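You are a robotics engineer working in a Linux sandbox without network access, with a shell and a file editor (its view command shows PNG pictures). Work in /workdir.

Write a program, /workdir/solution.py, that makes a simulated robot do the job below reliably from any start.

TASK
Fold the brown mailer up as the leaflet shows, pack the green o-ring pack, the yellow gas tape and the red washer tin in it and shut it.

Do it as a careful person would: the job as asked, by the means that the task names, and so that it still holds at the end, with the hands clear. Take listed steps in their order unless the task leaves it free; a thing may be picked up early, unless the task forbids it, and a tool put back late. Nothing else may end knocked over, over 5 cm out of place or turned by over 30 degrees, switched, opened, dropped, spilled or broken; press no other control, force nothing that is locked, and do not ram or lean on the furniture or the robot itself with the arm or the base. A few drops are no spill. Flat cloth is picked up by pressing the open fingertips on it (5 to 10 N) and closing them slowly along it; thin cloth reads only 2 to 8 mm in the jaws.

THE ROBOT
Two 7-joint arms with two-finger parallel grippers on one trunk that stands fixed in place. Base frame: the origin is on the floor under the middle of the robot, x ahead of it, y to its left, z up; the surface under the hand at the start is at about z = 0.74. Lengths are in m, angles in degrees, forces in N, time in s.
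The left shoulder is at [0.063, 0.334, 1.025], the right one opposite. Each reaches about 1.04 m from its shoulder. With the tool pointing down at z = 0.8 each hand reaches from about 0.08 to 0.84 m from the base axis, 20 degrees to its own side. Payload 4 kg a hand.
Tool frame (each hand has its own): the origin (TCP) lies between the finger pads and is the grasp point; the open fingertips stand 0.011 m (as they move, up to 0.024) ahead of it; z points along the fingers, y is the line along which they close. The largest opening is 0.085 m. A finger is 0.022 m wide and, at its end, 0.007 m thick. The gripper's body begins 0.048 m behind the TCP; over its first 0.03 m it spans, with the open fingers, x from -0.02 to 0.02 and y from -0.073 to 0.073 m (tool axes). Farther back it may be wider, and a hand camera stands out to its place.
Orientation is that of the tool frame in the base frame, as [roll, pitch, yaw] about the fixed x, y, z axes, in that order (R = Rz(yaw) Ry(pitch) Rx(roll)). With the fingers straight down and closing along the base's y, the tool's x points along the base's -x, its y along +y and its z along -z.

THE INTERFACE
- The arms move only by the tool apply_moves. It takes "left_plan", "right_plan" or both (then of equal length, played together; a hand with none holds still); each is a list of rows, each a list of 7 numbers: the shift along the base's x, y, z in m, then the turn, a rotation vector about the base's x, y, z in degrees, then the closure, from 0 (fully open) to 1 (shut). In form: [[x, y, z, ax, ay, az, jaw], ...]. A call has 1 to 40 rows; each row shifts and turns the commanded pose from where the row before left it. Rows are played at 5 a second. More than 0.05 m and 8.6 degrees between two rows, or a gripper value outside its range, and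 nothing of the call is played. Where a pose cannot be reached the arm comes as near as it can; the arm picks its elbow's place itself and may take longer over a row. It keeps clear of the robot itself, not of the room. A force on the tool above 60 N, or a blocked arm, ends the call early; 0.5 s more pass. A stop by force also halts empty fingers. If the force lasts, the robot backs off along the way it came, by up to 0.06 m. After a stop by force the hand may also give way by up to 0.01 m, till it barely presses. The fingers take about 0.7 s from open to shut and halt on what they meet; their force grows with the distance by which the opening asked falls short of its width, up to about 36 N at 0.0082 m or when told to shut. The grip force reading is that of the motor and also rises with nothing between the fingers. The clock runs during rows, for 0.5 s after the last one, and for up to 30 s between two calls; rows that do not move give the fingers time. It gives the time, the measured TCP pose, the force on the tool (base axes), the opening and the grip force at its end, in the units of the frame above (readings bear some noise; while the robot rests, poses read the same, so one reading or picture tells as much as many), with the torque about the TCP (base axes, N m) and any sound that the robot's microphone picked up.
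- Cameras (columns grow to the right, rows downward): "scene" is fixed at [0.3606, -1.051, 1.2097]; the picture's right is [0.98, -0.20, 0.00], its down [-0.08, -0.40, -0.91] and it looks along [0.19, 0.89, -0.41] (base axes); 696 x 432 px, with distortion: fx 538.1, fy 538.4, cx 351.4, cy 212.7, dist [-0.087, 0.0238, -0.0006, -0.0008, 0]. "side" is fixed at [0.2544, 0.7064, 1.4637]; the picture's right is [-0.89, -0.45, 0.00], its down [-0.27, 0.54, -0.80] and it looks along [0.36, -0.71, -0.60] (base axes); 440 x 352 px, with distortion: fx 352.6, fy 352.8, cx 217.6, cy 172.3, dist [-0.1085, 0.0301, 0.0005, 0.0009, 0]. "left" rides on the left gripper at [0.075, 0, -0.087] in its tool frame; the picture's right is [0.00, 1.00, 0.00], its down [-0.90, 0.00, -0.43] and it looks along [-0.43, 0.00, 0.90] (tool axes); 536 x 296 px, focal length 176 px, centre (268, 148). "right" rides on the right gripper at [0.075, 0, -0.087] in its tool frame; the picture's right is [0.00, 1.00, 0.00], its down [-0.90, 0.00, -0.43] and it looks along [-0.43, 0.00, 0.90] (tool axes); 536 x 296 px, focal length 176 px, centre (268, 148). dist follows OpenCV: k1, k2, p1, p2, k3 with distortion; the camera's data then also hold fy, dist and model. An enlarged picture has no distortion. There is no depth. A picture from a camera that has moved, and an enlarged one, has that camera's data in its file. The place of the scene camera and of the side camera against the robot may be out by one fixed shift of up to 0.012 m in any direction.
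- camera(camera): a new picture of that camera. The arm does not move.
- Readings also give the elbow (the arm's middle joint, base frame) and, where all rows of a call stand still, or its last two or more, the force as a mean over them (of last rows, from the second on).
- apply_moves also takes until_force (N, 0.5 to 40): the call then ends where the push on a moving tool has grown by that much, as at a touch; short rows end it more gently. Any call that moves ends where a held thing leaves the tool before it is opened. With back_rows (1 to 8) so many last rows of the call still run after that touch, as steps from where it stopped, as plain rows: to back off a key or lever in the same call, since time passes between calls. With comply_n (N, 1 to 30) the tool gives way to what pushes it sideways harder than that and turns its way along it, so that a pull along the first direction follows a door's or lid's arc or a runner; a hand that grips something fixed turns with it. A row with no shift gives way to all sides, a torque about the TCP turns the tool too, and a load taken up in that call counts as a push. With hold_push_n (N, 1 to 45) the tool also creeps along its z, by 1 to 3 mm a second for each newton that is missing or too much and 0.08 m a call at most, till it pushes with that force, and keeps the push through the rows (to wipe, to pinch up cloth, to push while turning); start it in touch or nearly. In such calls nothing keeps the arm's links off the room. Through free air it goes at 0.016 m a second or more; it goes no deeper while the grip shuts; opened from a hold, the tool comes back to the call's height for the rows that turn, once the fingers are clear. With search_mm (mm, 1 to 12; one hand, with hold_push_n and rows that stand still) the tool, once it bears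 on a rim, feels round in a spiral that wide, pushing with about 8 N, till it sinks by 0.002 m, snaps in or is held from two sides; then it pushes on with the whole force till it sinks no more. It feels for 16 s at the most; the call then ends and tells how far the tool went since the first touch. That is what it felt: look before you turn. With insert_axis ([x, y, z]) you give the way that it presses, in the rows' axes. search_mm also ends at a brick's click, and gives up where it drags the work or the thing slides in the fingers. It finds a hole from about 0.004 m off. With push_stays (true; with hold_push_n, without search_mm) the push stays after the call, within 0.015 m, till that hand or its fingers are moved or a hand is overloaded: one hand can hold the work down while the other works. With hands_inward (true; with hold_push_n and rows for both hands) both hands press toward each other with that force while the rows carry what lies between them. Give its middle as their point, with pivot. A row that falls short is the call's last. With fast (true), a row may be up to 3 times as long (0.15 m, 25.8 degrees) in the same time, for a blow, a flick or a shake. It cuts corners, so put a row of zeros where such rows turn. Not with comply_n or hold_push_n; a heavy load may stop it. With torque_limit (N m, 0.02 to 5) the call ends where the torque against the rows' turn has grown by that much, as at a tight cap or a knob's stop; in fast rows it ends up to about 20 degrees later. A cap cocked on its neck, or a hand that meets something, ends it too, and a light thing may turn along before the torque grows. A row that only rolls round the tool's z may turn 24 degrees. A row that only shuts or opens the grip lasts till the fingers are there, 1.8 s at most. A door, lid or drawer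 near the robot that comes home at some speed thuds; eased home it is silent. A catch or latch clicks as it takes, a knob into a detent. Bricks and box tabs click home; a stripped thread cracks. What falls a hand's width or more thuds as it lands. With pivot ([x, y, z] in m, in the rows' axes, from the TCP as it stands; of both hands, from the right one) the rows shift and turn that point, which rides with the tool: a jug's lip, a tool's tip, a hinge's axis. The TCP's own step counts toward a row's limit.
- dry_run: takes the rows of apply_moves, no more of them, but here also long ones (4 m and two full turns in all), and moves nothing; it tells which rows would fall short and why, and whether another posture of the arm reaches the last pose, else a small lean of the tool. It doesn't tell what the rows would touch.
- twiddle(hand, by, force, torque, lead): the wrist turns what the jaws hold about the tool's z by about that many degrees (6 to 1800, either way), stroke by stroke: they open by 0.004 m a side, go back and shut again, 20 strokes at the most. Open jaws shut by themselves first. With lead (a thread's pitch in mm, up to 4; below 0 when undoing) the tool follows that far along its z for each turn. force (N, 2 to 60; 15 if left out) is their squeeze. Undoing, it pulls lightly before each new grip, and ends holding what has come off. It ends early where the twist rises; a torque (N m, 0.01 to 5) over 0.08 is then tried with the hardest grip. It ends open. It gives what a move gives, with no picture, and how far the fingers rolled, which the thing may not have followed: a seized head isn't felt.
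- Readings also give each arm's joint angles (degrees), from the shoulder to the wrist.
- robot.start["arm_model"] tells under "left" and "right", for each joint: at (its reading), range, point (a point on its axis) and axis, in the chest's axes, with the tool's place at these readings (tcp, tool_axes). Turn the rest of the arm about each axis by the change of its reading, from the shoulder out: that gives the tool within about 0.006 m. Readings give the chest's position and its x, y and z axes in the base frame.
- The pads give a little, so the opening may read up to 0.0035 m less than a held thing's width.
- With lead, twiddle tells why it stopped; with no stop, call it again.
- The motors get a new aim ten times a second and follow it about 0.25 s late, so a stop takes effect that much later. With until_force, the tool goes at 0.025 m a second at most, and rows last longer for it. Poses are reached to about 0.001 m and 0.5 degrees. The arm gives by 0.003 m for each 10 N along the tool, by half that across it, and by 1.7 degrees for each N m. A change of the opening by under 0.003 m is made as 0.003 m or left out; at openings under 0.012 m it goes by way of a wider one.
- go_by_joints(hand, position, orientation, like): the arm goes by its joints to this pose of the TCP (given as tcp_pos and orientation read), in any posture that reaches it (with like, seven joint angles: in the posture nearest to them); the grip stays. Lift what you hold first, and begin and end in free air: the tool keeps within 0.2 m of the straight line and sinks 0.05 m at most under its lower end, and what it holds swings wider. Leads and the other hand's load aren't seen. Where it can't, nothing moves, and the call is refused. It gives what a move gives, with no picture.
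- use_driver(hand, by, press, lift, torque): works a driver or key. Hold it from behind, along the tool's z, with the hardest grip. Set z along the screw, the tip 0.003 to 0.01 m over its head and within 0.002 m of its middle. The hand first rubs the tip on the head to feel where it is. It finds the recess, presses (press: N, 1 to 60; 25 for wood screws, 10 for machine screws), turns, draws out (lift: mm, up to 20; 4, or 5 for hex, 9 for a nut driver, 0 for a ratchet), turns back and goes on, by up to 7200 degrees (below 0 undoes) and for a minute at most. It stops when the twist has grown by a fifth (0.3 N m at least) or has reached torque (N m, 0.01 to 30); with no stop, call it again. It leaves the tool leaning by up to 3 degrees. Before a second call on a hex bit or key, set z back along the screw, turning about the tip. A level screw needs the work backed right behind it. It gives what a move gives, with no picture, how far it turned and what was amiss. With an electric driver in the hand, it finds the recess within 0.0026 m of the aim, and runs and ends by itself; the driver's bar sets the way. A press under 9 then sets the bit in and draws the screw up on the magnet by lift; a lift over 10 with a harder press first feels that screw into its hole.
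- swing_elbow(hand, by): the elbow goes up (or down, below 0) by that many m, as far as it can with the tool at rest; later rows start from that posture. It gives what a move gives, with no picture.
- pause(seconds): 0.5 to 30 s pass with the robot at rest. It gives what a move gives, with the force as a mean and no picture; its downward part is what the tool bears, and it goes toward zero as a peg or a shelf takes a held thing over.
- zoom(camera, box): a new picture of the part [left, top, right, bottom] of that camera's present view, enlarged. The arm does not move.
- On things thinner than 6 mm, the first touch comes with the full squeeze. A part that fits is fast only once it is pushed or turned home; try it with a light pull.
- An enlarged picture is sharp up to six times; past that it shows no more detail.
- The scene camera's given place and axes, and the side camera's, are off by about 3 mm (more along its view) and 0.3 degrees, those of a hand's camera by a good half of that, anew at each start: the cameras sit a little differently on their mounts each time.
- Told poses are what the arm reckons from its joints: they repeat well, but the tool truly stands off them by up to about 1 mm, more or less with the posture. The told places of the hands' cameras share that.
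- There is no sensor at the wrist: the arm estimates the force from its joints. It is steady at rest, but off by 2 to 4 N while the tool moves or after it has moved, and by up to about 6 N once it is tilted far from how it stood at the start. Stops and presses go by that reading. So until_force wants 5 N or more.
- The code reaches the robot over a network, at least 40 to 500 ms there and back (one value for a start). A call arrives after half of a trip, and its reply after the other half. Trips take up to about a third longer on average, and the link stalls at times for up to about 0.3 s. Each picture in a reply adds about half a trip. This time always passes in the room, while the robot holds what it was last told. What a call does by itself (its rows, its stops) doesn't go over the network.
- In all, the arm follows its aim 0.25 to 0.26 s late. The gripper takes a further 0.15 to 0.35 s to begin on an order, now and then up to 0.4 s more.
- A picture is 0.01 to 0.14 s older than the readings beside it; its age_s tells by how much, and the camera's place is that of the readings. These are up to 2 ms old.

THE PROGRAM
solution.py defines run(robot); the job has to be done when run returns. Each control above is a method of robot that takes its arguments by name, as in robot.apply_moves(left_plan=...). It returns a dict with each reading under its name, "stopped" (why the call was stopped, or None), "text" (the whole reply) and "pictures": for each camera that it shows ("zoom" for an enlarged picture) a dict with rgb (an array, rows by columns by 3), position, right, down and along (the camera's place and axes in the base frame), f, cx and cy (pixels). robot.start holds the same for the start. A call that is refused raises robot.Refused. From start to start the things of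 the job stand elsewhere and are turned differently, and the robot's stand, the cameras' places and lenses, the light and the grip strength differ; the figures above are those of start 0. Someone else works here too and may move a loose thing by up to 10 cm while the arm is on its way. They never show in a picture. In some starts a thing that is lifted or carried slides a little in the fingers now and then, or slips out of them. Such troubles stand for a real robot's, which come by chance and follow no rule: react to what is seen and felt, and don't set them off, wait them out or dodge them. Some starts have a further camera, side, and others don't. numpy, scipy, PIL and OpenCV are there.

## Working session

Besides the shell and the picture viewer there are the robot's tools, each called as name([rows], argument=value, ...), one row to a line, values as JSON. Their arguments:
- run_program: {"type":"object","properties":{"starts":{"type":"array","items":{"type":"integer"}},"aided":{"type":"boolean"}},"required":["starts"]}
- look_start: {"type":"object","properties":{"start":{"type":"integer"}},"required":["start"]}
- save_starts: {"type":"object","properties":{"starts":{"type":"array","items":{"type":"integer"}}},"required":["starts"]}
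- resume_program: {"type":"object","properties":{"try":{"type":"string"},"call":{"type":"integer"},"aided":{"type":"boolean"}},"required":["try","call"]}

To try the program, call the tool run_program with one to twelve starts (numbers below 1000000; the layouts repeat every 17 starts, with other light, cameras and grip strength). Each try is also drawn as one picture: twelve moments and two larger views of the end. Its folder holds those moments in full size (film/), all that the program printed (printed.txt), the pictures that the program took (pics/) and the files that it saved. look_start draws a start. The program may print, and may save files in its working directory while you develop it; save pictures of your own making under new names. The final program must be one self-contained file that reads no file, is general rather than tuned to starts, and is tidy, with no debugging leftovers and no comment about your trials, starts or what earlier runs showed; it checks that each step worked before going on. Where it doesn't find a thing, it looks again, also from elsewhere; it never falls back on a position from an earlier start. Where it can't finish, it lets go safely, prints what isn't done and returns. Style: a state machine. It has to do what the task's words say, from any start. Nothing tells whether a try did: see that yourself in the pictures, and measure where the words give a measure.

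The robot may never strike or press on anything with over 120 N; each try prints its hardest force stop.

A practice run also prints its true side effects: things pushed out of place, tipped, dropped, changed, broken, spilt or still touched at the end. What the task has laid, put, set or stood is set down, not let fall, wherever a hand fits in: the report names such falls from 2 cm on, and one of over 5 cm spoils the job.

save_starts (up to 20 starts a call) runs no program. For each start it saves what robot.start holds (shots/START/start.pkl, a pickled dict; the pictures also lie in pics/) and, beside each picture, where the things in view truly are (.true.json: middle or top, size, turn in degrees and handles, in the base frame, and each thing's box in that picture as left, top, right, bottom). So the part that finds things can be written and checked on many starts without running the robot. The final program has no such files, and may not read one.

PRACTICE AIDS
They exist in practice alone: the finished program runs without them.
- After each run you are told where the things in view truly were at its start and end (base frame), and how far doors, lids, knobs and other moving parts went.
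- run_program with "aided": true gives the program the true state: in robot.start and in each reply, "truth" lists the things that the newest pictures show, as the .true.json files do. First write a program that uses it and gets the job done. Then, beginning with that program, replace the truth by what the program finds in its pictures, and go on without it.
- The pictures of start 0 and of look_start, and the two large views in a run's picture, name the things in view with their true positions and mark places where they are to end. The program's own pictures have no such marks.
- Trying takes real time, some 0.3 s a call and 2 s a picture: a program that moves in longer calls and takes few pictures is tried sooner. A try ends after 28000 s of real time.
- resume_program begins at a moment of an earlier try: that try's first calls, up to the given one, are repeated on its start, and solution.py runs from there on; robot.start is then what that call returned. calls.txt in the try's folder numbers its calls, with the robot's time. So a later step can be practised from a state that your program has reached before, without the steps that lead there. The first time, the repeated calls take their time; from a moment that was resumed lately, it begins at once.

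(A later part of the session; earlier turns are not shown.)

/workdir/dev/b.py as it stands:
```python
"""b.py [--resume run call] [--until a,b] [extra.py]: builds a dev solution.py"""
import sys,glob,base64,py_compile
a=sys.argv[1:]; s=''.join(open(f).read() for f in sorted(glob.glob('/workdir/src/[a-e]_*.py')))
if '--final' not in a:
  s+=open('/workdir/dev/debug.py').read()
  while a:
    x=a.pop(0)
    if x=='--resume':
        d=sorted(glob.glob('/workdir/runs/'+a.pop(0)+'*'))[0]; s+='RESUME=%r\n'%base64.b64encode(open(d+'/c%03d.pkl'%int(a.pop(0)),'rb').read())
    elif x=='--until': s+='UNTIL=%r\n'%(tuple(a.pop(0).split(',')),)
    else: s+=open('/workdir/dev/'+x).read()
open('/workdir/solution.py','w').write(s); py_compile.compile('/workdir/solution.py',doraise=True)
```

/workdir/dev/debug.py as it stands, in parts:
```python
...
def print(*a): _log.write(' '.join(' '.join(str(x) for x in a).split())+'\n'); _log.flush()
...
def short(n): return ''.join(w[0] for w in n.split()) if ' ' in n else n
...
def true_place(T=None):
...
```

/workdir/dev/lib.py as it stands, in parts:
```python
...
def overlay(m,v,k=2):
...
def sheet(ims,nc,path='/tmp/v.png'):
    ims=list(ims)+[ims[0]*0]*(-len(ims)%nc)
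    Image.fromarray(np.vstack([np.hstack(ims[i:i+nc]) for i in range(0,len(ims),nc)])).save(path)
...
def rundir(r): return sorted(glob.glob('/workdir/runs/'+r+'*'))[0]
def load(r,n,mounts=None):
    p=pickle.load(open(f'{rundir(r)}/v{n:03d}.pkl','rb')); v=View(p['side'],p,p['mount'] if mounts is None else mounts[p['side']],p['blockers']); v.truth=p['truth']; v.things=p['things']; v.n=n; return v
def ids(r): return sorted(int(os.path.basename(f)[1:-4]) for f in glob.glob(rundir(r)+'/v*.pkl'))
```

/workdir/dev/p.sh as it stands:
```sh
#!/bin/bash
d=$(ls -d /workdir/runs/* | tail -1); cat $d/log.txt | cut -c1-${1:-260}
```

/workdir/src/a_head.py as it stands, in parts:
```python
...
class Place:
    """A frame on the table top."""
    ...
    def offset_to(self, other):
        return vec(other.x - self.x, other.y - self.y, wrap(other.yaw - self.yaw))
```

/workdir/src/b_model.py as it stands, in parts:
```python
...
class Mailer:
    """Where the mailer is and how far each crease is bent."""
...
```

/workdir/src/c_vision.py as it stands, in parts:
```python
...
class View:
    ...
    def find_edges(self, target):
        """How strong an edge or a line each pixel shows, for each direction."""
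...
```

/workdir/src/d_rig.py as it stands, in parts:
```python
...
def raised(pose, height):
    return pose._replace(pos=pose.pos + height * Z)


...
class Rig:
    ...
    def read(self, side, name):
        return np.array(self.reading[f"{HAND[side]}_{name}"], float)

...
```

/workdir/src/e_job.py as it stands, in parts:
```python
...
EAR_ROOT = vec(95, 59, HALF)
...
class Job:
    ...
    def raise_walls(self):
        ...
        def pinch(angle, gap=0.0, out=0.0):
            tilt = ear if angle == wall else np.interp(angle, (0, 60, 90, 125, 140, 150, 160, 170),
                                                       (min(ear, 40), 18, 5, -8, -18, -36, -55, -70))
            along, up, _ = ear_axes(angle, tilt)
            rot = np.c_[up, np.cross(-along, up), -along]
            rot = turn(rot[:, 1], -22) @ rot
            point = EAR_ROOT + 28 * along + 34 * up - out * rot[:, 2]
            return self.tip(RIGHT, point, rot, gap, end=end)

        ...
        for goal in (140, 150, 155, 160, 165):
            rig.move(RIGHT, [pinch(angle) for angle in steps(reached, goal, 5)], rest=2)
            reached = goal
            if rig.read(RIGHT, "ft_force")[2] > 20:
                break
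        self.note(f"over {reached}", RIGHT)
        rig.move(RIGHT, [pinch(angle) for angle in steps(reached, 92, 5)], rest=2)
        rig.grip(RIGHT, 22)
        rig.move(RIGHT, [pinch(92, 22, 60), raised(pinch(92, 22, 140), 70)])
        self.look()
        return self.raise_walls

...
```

```bash
cd /workdir; python3 - <<'E'
p='src/e_job.py'; s=open(p).read()
s=s.replace("point = EAR_ROOT + 28 * along + 34 * up - out * rot[:, 2]","point = EAR_ROOT + (28 + out) * along + 34 * up")
s=s.replace("raised(pinch(92, 22, 140), 70)","raised(pinch(92, 22, 130), 120)")
open(p,'w').write(s)
E
python3 dev/b.py --resume 045_start1 127 --until pack
```

```text
(no output)
```

resume_program(try="045_start1", call=127, aided=true)

```text
start 1: the program ran to its end; ended at 750 s after 169 calls; force stops 0; side effects: none; picture: runs/046_start1/film.png
truly, at the start (base frame, m): brown mailer middle [0.564, -0.061, 0.741], turned -89.0 degrees; green o-ring pack middle [0.703, -0.289, 0.748], turned 65.0 degrees; brown mailer inside top [0.568, -0.061, 0.743], turned -89.0 degrees; yellow gas tape middle [0.573, -0.407, 0.748], turned -91.0 degrees; red washer tin middle [0.624, 0.303, 0.748], turned 99.0 degrees; brown mailer left front ear middle [0.469, 0.058, 0.741], turned to -0.0 degrees (shut 90.0, open 0.0); brown mailer left outer wall middle [0.561, 0.072, 0.741], turned to -0.0 degrees (shut 90.0, open 0.0); brown mailer left wall top middle [0.56, 0.11, 0.741], turned to 0.0 degrees (shut 90.0, open 0.0); brown mailer left inner wall middle [0.559, 0.147, 0.741], turned to 0.0 degrees (shut 90.0, open 0.0); brown mailer front wall middle [0.47, -0.063, 0.741], turned to 0.0 degrees (shut 90.0, open 0.0); brown mailer right inner wall middle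 [0.568, -0.269, 0.741], turned to 0.0 degrees (shut 90.0, open 0.0); brown mailer right front ear middle [0.474, -0.184, 0.741], turned to -0.0 degrees (shut 90.0, open 0.0); brown mailer right wall top middle [0.568, -0.232, 0.741], turned to 0.0 degrees (shut 90.0, open 0.0); brown mailer right outer wall middle [0.567, -0.194, 0.741], turned to -0.0 degrees (shut 90.0, open 0.0); brown mailer left back ear middle [0.653, 0.062, 0.741], turned to 0.0 degrees (shut 90.0, open 0.0); brown mailer back wall middle [0.657, -0.059, 0.741], turned to -0.0 degrees (shut 90.0, open 0.0)
truly, at the end (base frame, m): brown mailer middle [0.537, -0.01, 0.741], turned -96.0 degrees; green o-ring pack middle [0.694, -0.388, 0.748], turned 65.0 degrees; brown mailer inside top [0.541, -0.01, 0.743], turned -96.0 degrees; yellow gas tape middle [0.573, -0.407, 0.748], turned -91.0 degrees; red washer tin middle [0.653, 0.34, 0.748], turned 99.0 degrees; brown mailer right lid wing middle [0.586, -0.128, 0.868], turned to 0.2 degrees (shut 90.0, open 0.0); brown mailer left wall top middle [0.55, 0.132, 0.799], turned to 35.7 degrees (shut 90.0, open 0.0); brown mailer right wall top middle [0.528, -0.104, 0.811], turned to 89.5 degrees (shut 90.0, open 0.0); brown mailer left lid wing middle [0.607, 0.097, 0.868], turned to 0.0 degrees (shut 90.0, open 0.0); brown mailer left inner wall middle [0.547, 0.099, 0.812], turned to 76.7 degrees (shut 90.0, open 0.0); brown mailer right front ear middle [0.494, -0.101, 0.776], turned to 89.5 degrees (shut 90.0, open 0.0); brown mailer right outer wall middle [0.527, -0.108, 0.776], turned to 89.6 degrees (shut 90.0, open 0.0); brown mailer right inner wall middle [0.528, -0.1, 0.777], turned to 89.9 degrees (shut 90.0, open 0.0); brown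 mailer left front ear middle [0.512, 0.091, 0.776], turned to 85.0 degrees (shut 90.0, open 0.0); brown mailer tuck flap middle [0.598, -0.015, 0.956], turned to -0.0 degrees (shut 90.0, open 0.0); brown mailer left outer wall middle [0.548, 0.11, 0.769], turned to 51.1 degrees (shut 90.0, open 0.0)
truly, parts that move: brown mailer left front ear turns from 90 (shut) to 0 (open) degrees: -0 at the start, -62.1 to 158.8 on the way, 85 at the end; brown mailer left outer wall turns from 90 (shut) to 0 (open) degrees: -0 at the start, -0 to 90.5 on the way, 51.1 at the end; brown mailer left wall top turns from 90 (shut) to 0 (open) degrees: 0 at the start, 0 to 68.7 on the way, 35.7 at the end; brown mailer left inner wall turns from 90 (shut) to 0 (open) degrees: 0 at the start, -0.2 to 138.4 on the way, 76.7 at the end; brown mailer front wall turns from 90 (shut) to 0 (open) degrees: 0 at the start, 0 to 158.2 on the way, 87.7 at the end; brown mailer right inner wall turns from 90 (shut) to 0 (open) degrees: 0 at the start, 0 to 103.2 on the way, 89.9 at the end; brown mailer right front ear turns from 90 (shut) to 0 (open) degrees: -0 at the start, -64.8 to 150.8 on the way, 89.5 at the end; brown mailer right wall top turns from 90 (shut) to 0 (open) degrees: 0 at the start, 0 to 91.7 on the way, 89.5 at the end
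```

```bash
cd /workdir; dev/p.sh 220
```

```text
#134 pinched R lag=[ 0.3 -0.4 -0.1] F=[2 0 1] g=2.7 bw=89 rfe=36 rbe=-10
#139 over 165 R lag=[-0.4 0.8 2.9] F=[ 0 -3 6] g=3.2 err=[-7. 0.3 1. ] fw=158 bw=82 rfe=-65 ro=3 lfe=-62
#147 look 0.73 at=[-0. -4. 0.] err=[-0.3 -0. 0.1] fw=90/? lid=-13/? rfe=-13/-12 lfe=-28/-29
#147 raise_walls -> raise_walls t=322 at=[-0. -4. 0.] err=[-0.3 -0. 0.1]
#147 raise_walls -> fold_ears t=322 at=[-0. -4. 0.] err=[-0.3 -0. 0.1]
#150 look 0.83 at=[-1. -7. -0.] err=[-0.7 -3. -0.1] lid=-5/0!
#152 hold L lag=[0. 0. 0.] F=[-4 -5 20] g=85.6 err=[-0.7 -3. -0.1]
#156 behind R lag=[-0.1 0.1 -0.1] F=[ 2 -1 -1] g=0.0 err=[-0.7 -3. -0.1]
#157 swept R lag=[ 0.7 1. -0.1] F=[ 2 -1 0] g=0.0 err=[ 0.9 -6.8 4.1] fw=83 rfe=151
#159 behind R lag=[0.2 0.4 0.2] F=[ 3 -1 0] g=0.0 err=[ 0.9 -6.8 4.1] rfe=79
#160 swept R lag=[ 1.5 0.3 -0.5] F=[ 4 -1 0] g=0.0 err=[-0.5 -6.4 3.6] bw=78 rbe=172 rw=-2
#163 apply_moves ['stopped in row 3 (left hand): the held thing left the tool; the commanded pose is now the measured one']
#171 look 0.78 at=[-1. -0. -4.] err=[-0.4 0.5 -0. ] fw=82/? bw=80/? rfe=77/79 rbe=87/89
#171 fold_ears -> fold_ears t=400 at=[-1. -0. -4.] err=[-0.4 0.5 -0. ]
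#174 look 0.80 at=[-0. 0. -4.] err=[ 0. 0.8 -0.1] lid=-5/0! rfe=73/79! lfe=-32/-29 lbe=-30/-27
#176 hold R lag=[0. 0. 0.] F=[ 4 -5 20] g=85.6
#180 behind L lag=[-2.2 -0.3 0.5] F=[-6 -1 3] g=0.0 fw=89
#181 swept L lag=[-0. 0.6 -0.2] F=[ 1 2 -1] g=0.0 err=[ 0.6 4. -2.7] fw=81 lfe=159
#183 behind L lag=[-0.1 0.2 0.3] F=[-1 2 0] g=0.0 err=[ 0.6 4. -2.7] lfe=84 lbe=-25
#184 swept L lag=[-0.1 0.2 0.4] F=[-1 1 -1] g=0.0 err=[ 0.6 3.8 -2.7] bw=75 lbe=171
#187 apply_moves ['stopped in row 3 (right hand): the held thing left the tool; the commanded pose is now the measured one']
#195 look 0.80 at=[-2. -6. -1.] err=[-0.6 -1.8 -0.1] fw=82/? bw=78/? lfe=85/84 lbe=88/?
#195 fold_ears -> fold_ears t=478 at=[-2. -6. -1.] err=[-0.6 -1.8 -0.1]
#195 fold_ears -> straighten_walls t=478 at=[-2. -6. -1.] err=[-0.6 -1.8 -0.1]
#198 look 0.82 at=[-2. -6. -1.] err=[-0.8 -1.8 -0.2] lid=-5/-0!
#200 hold L lag=[0. 0. 0.] F=[-4 -4 21] g=85.6
#204 nudged R lag=[ 0.5 -1. -0.4] F=[ 2 -4 -1] g=0.0 err=[-2.6 -1.2 -0.5] fw=92
#211 nudged R lag=[1.1 3.7 0.6] F=[ 2 6 -1] g=0.0 fw=90 bw=92
#221 look 0.81 at=[-2. -8. -2.] err=[-0.6 -3. -0.1] fw=90/? bw=92/?
#221 straighten_walls -> straighten_walls t=551 at=[-2. -8. -2.] err=[-0.6 -3. -0.1]
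#221 straighten_walls -> roll_sides t=551 at=[-2. -8. -2.] err=[-0.6 -3. -0.1]
#225 look 0.85 at=[-2. -8. -2.] err=[-0.9 -2.3 -0.2] lid=-5/-0!
#227 hold L lag=[0. 0. 0.] F=[-4 -4 21] g=0.0 fw=87
#231 preload 0.5 R lag=[ 3.5 0.6 -0.2] F=[ 8 -2 -1] g=85.3
#232 lifted R lag=[ 0.1 0.1 -0.2] F=[ 2 -1 -1] g=85.3 ro=24 rt=20 ri=20
#233 free R lag=[-0.2 -0.1 -0.2] F=[ 2 -1 -1] g=85.3 ro=5 rt=6 ri=8
#234 raised R lag=[1.8 0.6 0.4] F=[ 3 1 -1] g=85.3 fw=83 ro=90 rt=28 ri=20
#236 over R lag=[0.3 0.3 0.4] F=[1 0 3] g=0.0 rfe=90 rt=55
#238 level R lag=[ 0.3 -0.3 0.8] F=[ 1 -1 3] g=52.0 ro=88 rt=88 ri=23
#239 down R lag=[-0.3 -0.5 0.3] F=[-3 0 1] g=42.3 rfe=89 rt=91 ri=44
#240 low R lag=[ 0.1 -0.1 0.4] F=[ 0 -1 4] g=38.8 ri=67
#241 apply_moves ['stopped in row 6 (right hand): the held thing left the tool; the commanded pose is now the measured one']
#243 shut R lag=[ 0.7 0.1 -0.1] F=[3 0 1] g=9.2 rt=77 ri=103
#246 apply_moves ['heard: click, click']
#247 palm R lag=[ 0.4 0.6 10.2] F=[ 5 -8 20] g=9.2 fw=87 rt=91 ri=90
#258 look 0.81 at=[ -2. -10. -3.] err=[-0.9 -2.3 0.1] rfe=82/90! rbe=86/90 ro=90/90 rt=93/90 ri=5/90!
#258 roll_sides -> roll_sides t=650 at=[ -2. -10. -3.] err=[-0.9 -2.3 0.1]
#262 look 0.81 at=[ -2. -11. -3.] err=[-0.8 -3.6 0.1] lid=-5/-0! rfe=81/90! rbe=86/90 ri=6/90!
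#264 hold R lag=[0. 0. 0.] F=[ 3 -8 22] g=0.0 err=[-0.8 -3.9 0.1]
#268 preload 0.9 L lag=[-8.2 1.6 -1. ] F=[-13 3 0] g=85.6 err=[-1.3 -3.4 0. ]
#269 lifted L lag=[0.2 1. 1.2] F=[-1 1 3] g=86.0 err=[-1.6 -2.5 -0.3] li=81
#270 free L lag=[ 0.5 0.2 -0.5] F=[0 2 0] g=85.3 err=[-1.7 -2.5 -0.3] li=38
#271 raised L lag=[-0.2 0.2 0.1] F=[-1 2 1] g=85.3 err=[-1.6 -2.4 -0.3] lt=7 li=57
#273 over L lag=[ 0.5 0.4 -0.4] F=[1 0 1] g=0.0 err=[-1.6 -2.6 -0.3] lfe=90 lo=90 lt=10 li=74
#275 level L lag=[ 0.1 0.4 -0.7] F=[0 2 2] g=52.0 err=[-1.6 -2.8 -0.3] lbe=90 li=104
#276 down L lag=[ 0.2 0. -1. ] F=[1 2 2] g=43.2 err=[-1.6 -2.8 -0.3] lt=9 li=125
#277 low L lag=[-2.4 1. 1.2] F=[-5 1 6] g=39.2 err=[-1.6 -2.8 -0.3] lt=13 li=138
#279 shut L lag=[-3.3 0.2 -1.4] F=[-4 1 0] g=9.2 err=[-1.6 -3.1 -0.4] lt=58 li=122
#281 apply_moves ['stopped in row 4 (left hand): the held thing left the tool; the commanded pose is now the measured one']
#283 apply_moves ['stopped in row 5 (left hand): the held thing left the tool; the commanded pose is now the measured one']
#285 palm L lag=[-2.4 1.3 13.3] F=[-7 -4 30] g=10.4 err=[-8.3 -1.2 3.2] lt=59
#296 look 0.82 at=[ 6. -12. -6.] err=[-0.3 -2.8 0. ] rfe=76/90! ri=4/90! lo=43/51! lt=32/36 li=87/77!
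#296 roll_sides -> roll_sides t=750 at=[ 6. -12. -6.] err=[-0.3 -2.8 0. ]
Traceback (most recent call last): File "solution.py", line 1411, in run state=job.step(state) if hasattr(job,'step') else state() ~~~~~^^ File "solution.py", line 1253, in roll_sides self.attempt(f"lock the {HAND[side]}
```

```bash
cd /workdir; grep -l "click" runs/0[0-3]*/printed.txt; for r in $(grep -l "click" runs/0[0-3]*/printed.txt | tail -3); do echo == $r; cut -c1-210 $r | grep -v "^#[0-9]* \(behind\|170\)" | tail -32 | sed 's/ box=.*|/ |/'; done
```

```text
(no output)
```

```bash
cd /workdir; grep -l "click" runs/*/*.txt; ls runs/034*/
```

```text
runs/031_start1/log.txt
runs/037_start1/log.txt
runs/046_start1/log.txt
calls.txt
film
film.png
log.txt
model.pkl
printed.txt
solution.py
```

```bash
cd /workdir; for r in 031 036 037; do echo == $r; cut -c1-330 runs/${r}_start1/log.txt | grep -v "^#[0-9]* \(behind\|170\|at\|85\|90\|95\|back\)" | tail -28 | sed 's/ box=[^|]*|/ |/' | python3 -c "
import sys,re
for l in sys.stdin:
    l=re.sub(r' (?!(?:[rl](?:ow|wt|iw)|fw|bw|e|F|g)=)[a-z]+=-?\d+','',l.rstrip()); print(l[:170])"; done
```

```text
== 031
low: L e=[0. 0. 0.] F=[-1.2 -2.3 25. ] g=0.0 R e=[ 2.2 0.6 -1. ] F=[ 1. -1.6 0.9] g=38.0 | bw=88 fw=88 riw=70 row=90 rwt=88
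20: R e=[-0.2 -0.3 0.1] F=[-3. -0.8 0.2] g=20.4 | bw=88 fw=88 riw=94 row=90 rwt=77
slip stop
12: R e=[0.2 0.3 0.2] F=[-0.8 -1.2 -0.5] g=12.0 | bw=88 fw=88 riw=99 row=90 rwt=80
shut: R e=[ 0.6 -0. 0.5] F=[ 1.8 -1. 2.7] g=9.2 | bw=88 fw=88 riw=100 row=90 rwt=81 ['heard: click, click']
rock 4: R e=[-0.6 0. 0.6] F=[-1.5 0.9 0.4] g=10.0 | bw=88 fw=88 riw=100 row=90 rwt=80
rock 8: R e=[-2.2 0. 0.7] F=[-5.2 -0.4 -0.5] g=12.0 | bw=88 fw=88 riw=101 row=90 rwt=79
rock 0: R e=[ 0.6 -0. 0.4] F=[ 2.3 -1.4 -0.3] g=9.2 | bw=88 fw=88 riw=100 row=90 rwt=81
rock -4: R e=[1.5 0.1 1.1] F=[ 6.1 -1.8 2. ] g=10.0 | bw=88 fw=88 riw=99 row=90 rwt=82
rock 6: R e=[-1.3 0.3 0.7] F=[-4.1 2. -0.8] g=10.8 | bw=88 fw=88 riw=100 row=90 rwt=80
rock 0: R e=[0.7 0.3 0.7] F=[ 1.7 -1.8 2.6] g=9.2 | bw=88 fw=88 riw=99 row=90 rwt=81
open: R e=[0.1 0.1 0.2] F=[ 1. -0.5 0.4] g=40.0 | bw=88 fw=88 riw=98 row=90 rwt=82
up: L e=[0. 0.3 0. ] F=[-1.4 -2.3 25.6] g=0.0 R e=[0.3 0.1 0.2] F=[ 1. -1.3 -0.7] g=40.0 | bw=88 fw=88 riw=98 row=90 rwt=82
calls 15
== 036
#0 start.2: L e=[0. 0. 0.] F=[-0.9 0.4 -5.2] g=9.2 | bw=88 fw=88 liw=122 low=90 lwt=58 riw=98 row=90 rwt=82
#1 58.5: L e=[ 0.9 -0.7 2.4] F=[ 2.5 1.1 -1.9] g=58.4 | bw=88 fw=88 liw=117 low=89 lwt=36 riw=98 row=90 rwt=82
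#2 w10.4: L e=[ 1.1 -0.7 1.3] F=[ 1.4 2. -0.1] g=58.4 | bw=88 fw=88 liw=116 low=89 lwt=38 riw=98 row=90 rwt=82
#3 w6.3: L e=[ 1.2 -0.6 3.2] F=[0.4 2.1 2.2] g=58.4 | bw=88 fw=88 liw=116 low=89 lwt=39 riw=98 row=90 rwt=82
#4 w2.6: L e=[ 1.7 -0.8 6.5] F=[0.2 0.8 8.6] g=58.4 | bw=88 fw=88 liw=108 low=88 lwt=46 riw=98 row=90 rwt=82
#5 w-2.3: L e=[ 2.8 -0.5 9.2] F=[ 0.2 -0.6 14.6] g=58.4 | bw=88 fw=88 liw=97 low=88 lwt=58 riw=98 row=90 rwt=82
#6 w-6.2: L e=[ 4. -0.3 11.1] F=[ 1.5 -1.6 16.8] g=58.4 | bw=88 fw=87 liw=72 low=88 lwt=82 riw=98 row=90 rwt=82
#7 w-10.4: L e=[ 4.8 -0.2 14.3] F=[ 1.8 -2.5 22.1] g=58.4 | bw=88 fw=87 liw=69 low=89 lwt=90 riw=98 row=90 rwt=82
#8 up.4: L e=[ 1.4 -0.5 1.3] F=[ 1. 1.9 -0.8] g=58.4 | bw=88 fw=87 liw=92 low=88 lwt=64 riw=98 row=90 rwt=82
#9 12.6: L e=[ 0.4 -0.7 1.6] F=[ 0.3 2.4 -0.2] g=11.6 | bw=88 fw=87 liw=113 low=90 lwt=65 riw=98 row=90 rwt=82
#10 shut.7: L e=[-0.3 -0.5 1.9] F=[-2.4 2.7 0.7] g=9.2 | bw=88 fw=87 liw=114 low=90 lwt=66 riw=98 row=90 rwt=82
#11 open.2: L e=[ 1.1 -0.7 2.2] F=[0.5 2.4 1.4] g=24.0 | bw=88 fw=87 liw=107 low=90 lwt=65 riw=98 row=90 rwt=82
== 037
#0 start.2: L e=[0. 0. 0.] F=[-0.9 0.4 -5.2] g=9.2 | bw=88 fw=88 liw=122 low=90 lwt=58 riw=98 row=90 rwt=82
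#1 14.8: L e=[-1. -0.3 -0.2] F=[ 1.1 0.2 -1.1] g=9.6 | bw=88 fw=88 liw=124 low=90 lwt=55 riw=98 row=90 rwt=82
slip stop
#3 tilt.9: L e=[ 0.9 -0.5 -0.2] F=[ 3.7 -0.1 -1.4] g=14.4 | bw=88 fw=88 liw=124 low=90 lwt=50 riw=98 row=90 rwt=82
#4 w10.6: L e=[1.1 0.7 2.5] F=[3. 0.9 4.4] g=14.4 | bw=88 fw=88 liw=123 low=90 lwt=52 riw=98 row=90 rwt=82
#5 w4.7: L e=[1.1 0.8 7.6] F=[ 1.9 -1.3 13.9] g=14.4 | bw=88 fw=88 liw=115 low=90 lwt=60 riw=98 row=90 rwt=82
#6 w-2.4: L e=[ 1.1 0.8 12.3] F=[ 0.1 -3.9 22.6] g=14.9 | bw=88 fw=88 liw=105 low=90 lwt=70 riw=98 row=90 rwt=82
#7 shut.2: L e=[-1.2 0.9 12.4] F=[-3. -4.2 24.2] g=9.6 | bw=88 fw=87 liw=110 low=90 lwt=70 riw=98 row=90 rwt=82
#8 open.1: L e=[-0.3 0.7 11.1] F=[-2.5 -2.9 20.6] g=24.0 | bw=88 fw=87 liw=93 low=90 lwt=87 riw=98 row=90 rwt=82 ['heard: click, click']
#9 up.8: L e=[-0.5 0.7 -0.2] F=[0.4 1.5 0.4] g=24.0 | bw=89 fw=88 liw=93 low=90 lwt=86 riw=98 row=90 rwt=82
#16 end: L e=[-0.1 -0.1 0.7] F=[-0.3 1.6 0.7] g=24.0 R e=[ 1.2 -2.8 -17.6] F=[ 2. -1.3 0.8] g=0.0 | liw=93 low=90 lwt=86 riw=98 row=90 rwt=82
```

```bash
cd /workdir; cat > dev/t4.py <<'E'
exec(open('/workdir/dev/lib.py').read())
r=sys.argv[1]; n=int(sys.argv[2])
c=pickle.load(open(f'{rundir(r)}/c{n:03d}.pkl','rb')); m=c['job']['mailer']; m=Mailer(Place(*m[1][1:]),m[2])
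print(c['mounts'])
vs=[load(r,i) for i in ids(r) if i<=n][-2:]
for v in vs: v.find_edges(m.place.origin)
tp=true_place(vs[0].truth); print(tp.offset_to(m.place),{short(k):round(x) for k,x in m.bends.items() if abs(x)>1})
print({k:(t['centre'],t.get('pivot')) for k,t in vs[0].truth.items() if k in('brown mailer','front wall','back wall','right outer wall','left outer wall','right inner wall','left inner wall')})
sheet([overlay(m,v,2) for v in vs],1)
E
python3 dev/t4.py 046 221
```

```text
{1: array([-0.02,  0.44, -0.49, -0.02,  0.07,  0.11]), -1: array([-0.13,  0.26,  0.27, -0.07,  0.02,  0.09])}
[-0.57 -3.03 -0.09] {'fw': 90, 'bw': 92, 'lid': -5, 'rfe': 80, 'rbe': 90, 'lfe': 85, 'lbe': 88}
{'brown mailer': ([0.529, -0.005, 0.741], None), 'right inner wall': ([0.521, -0.213, 0.743], [0.522, -0.179, 0.742]), 'left inner wall': ([0.536, 0.203, 0.742], [0.535, 0.169, 0.742]), 'right outer wall': ([0.524, -0.138, 0.742], [0.525, -0.104, 0.741]), 'left outer wall': ([0.534, 0.128, 0.742], [0.532, 0.093, 0.741])}
```

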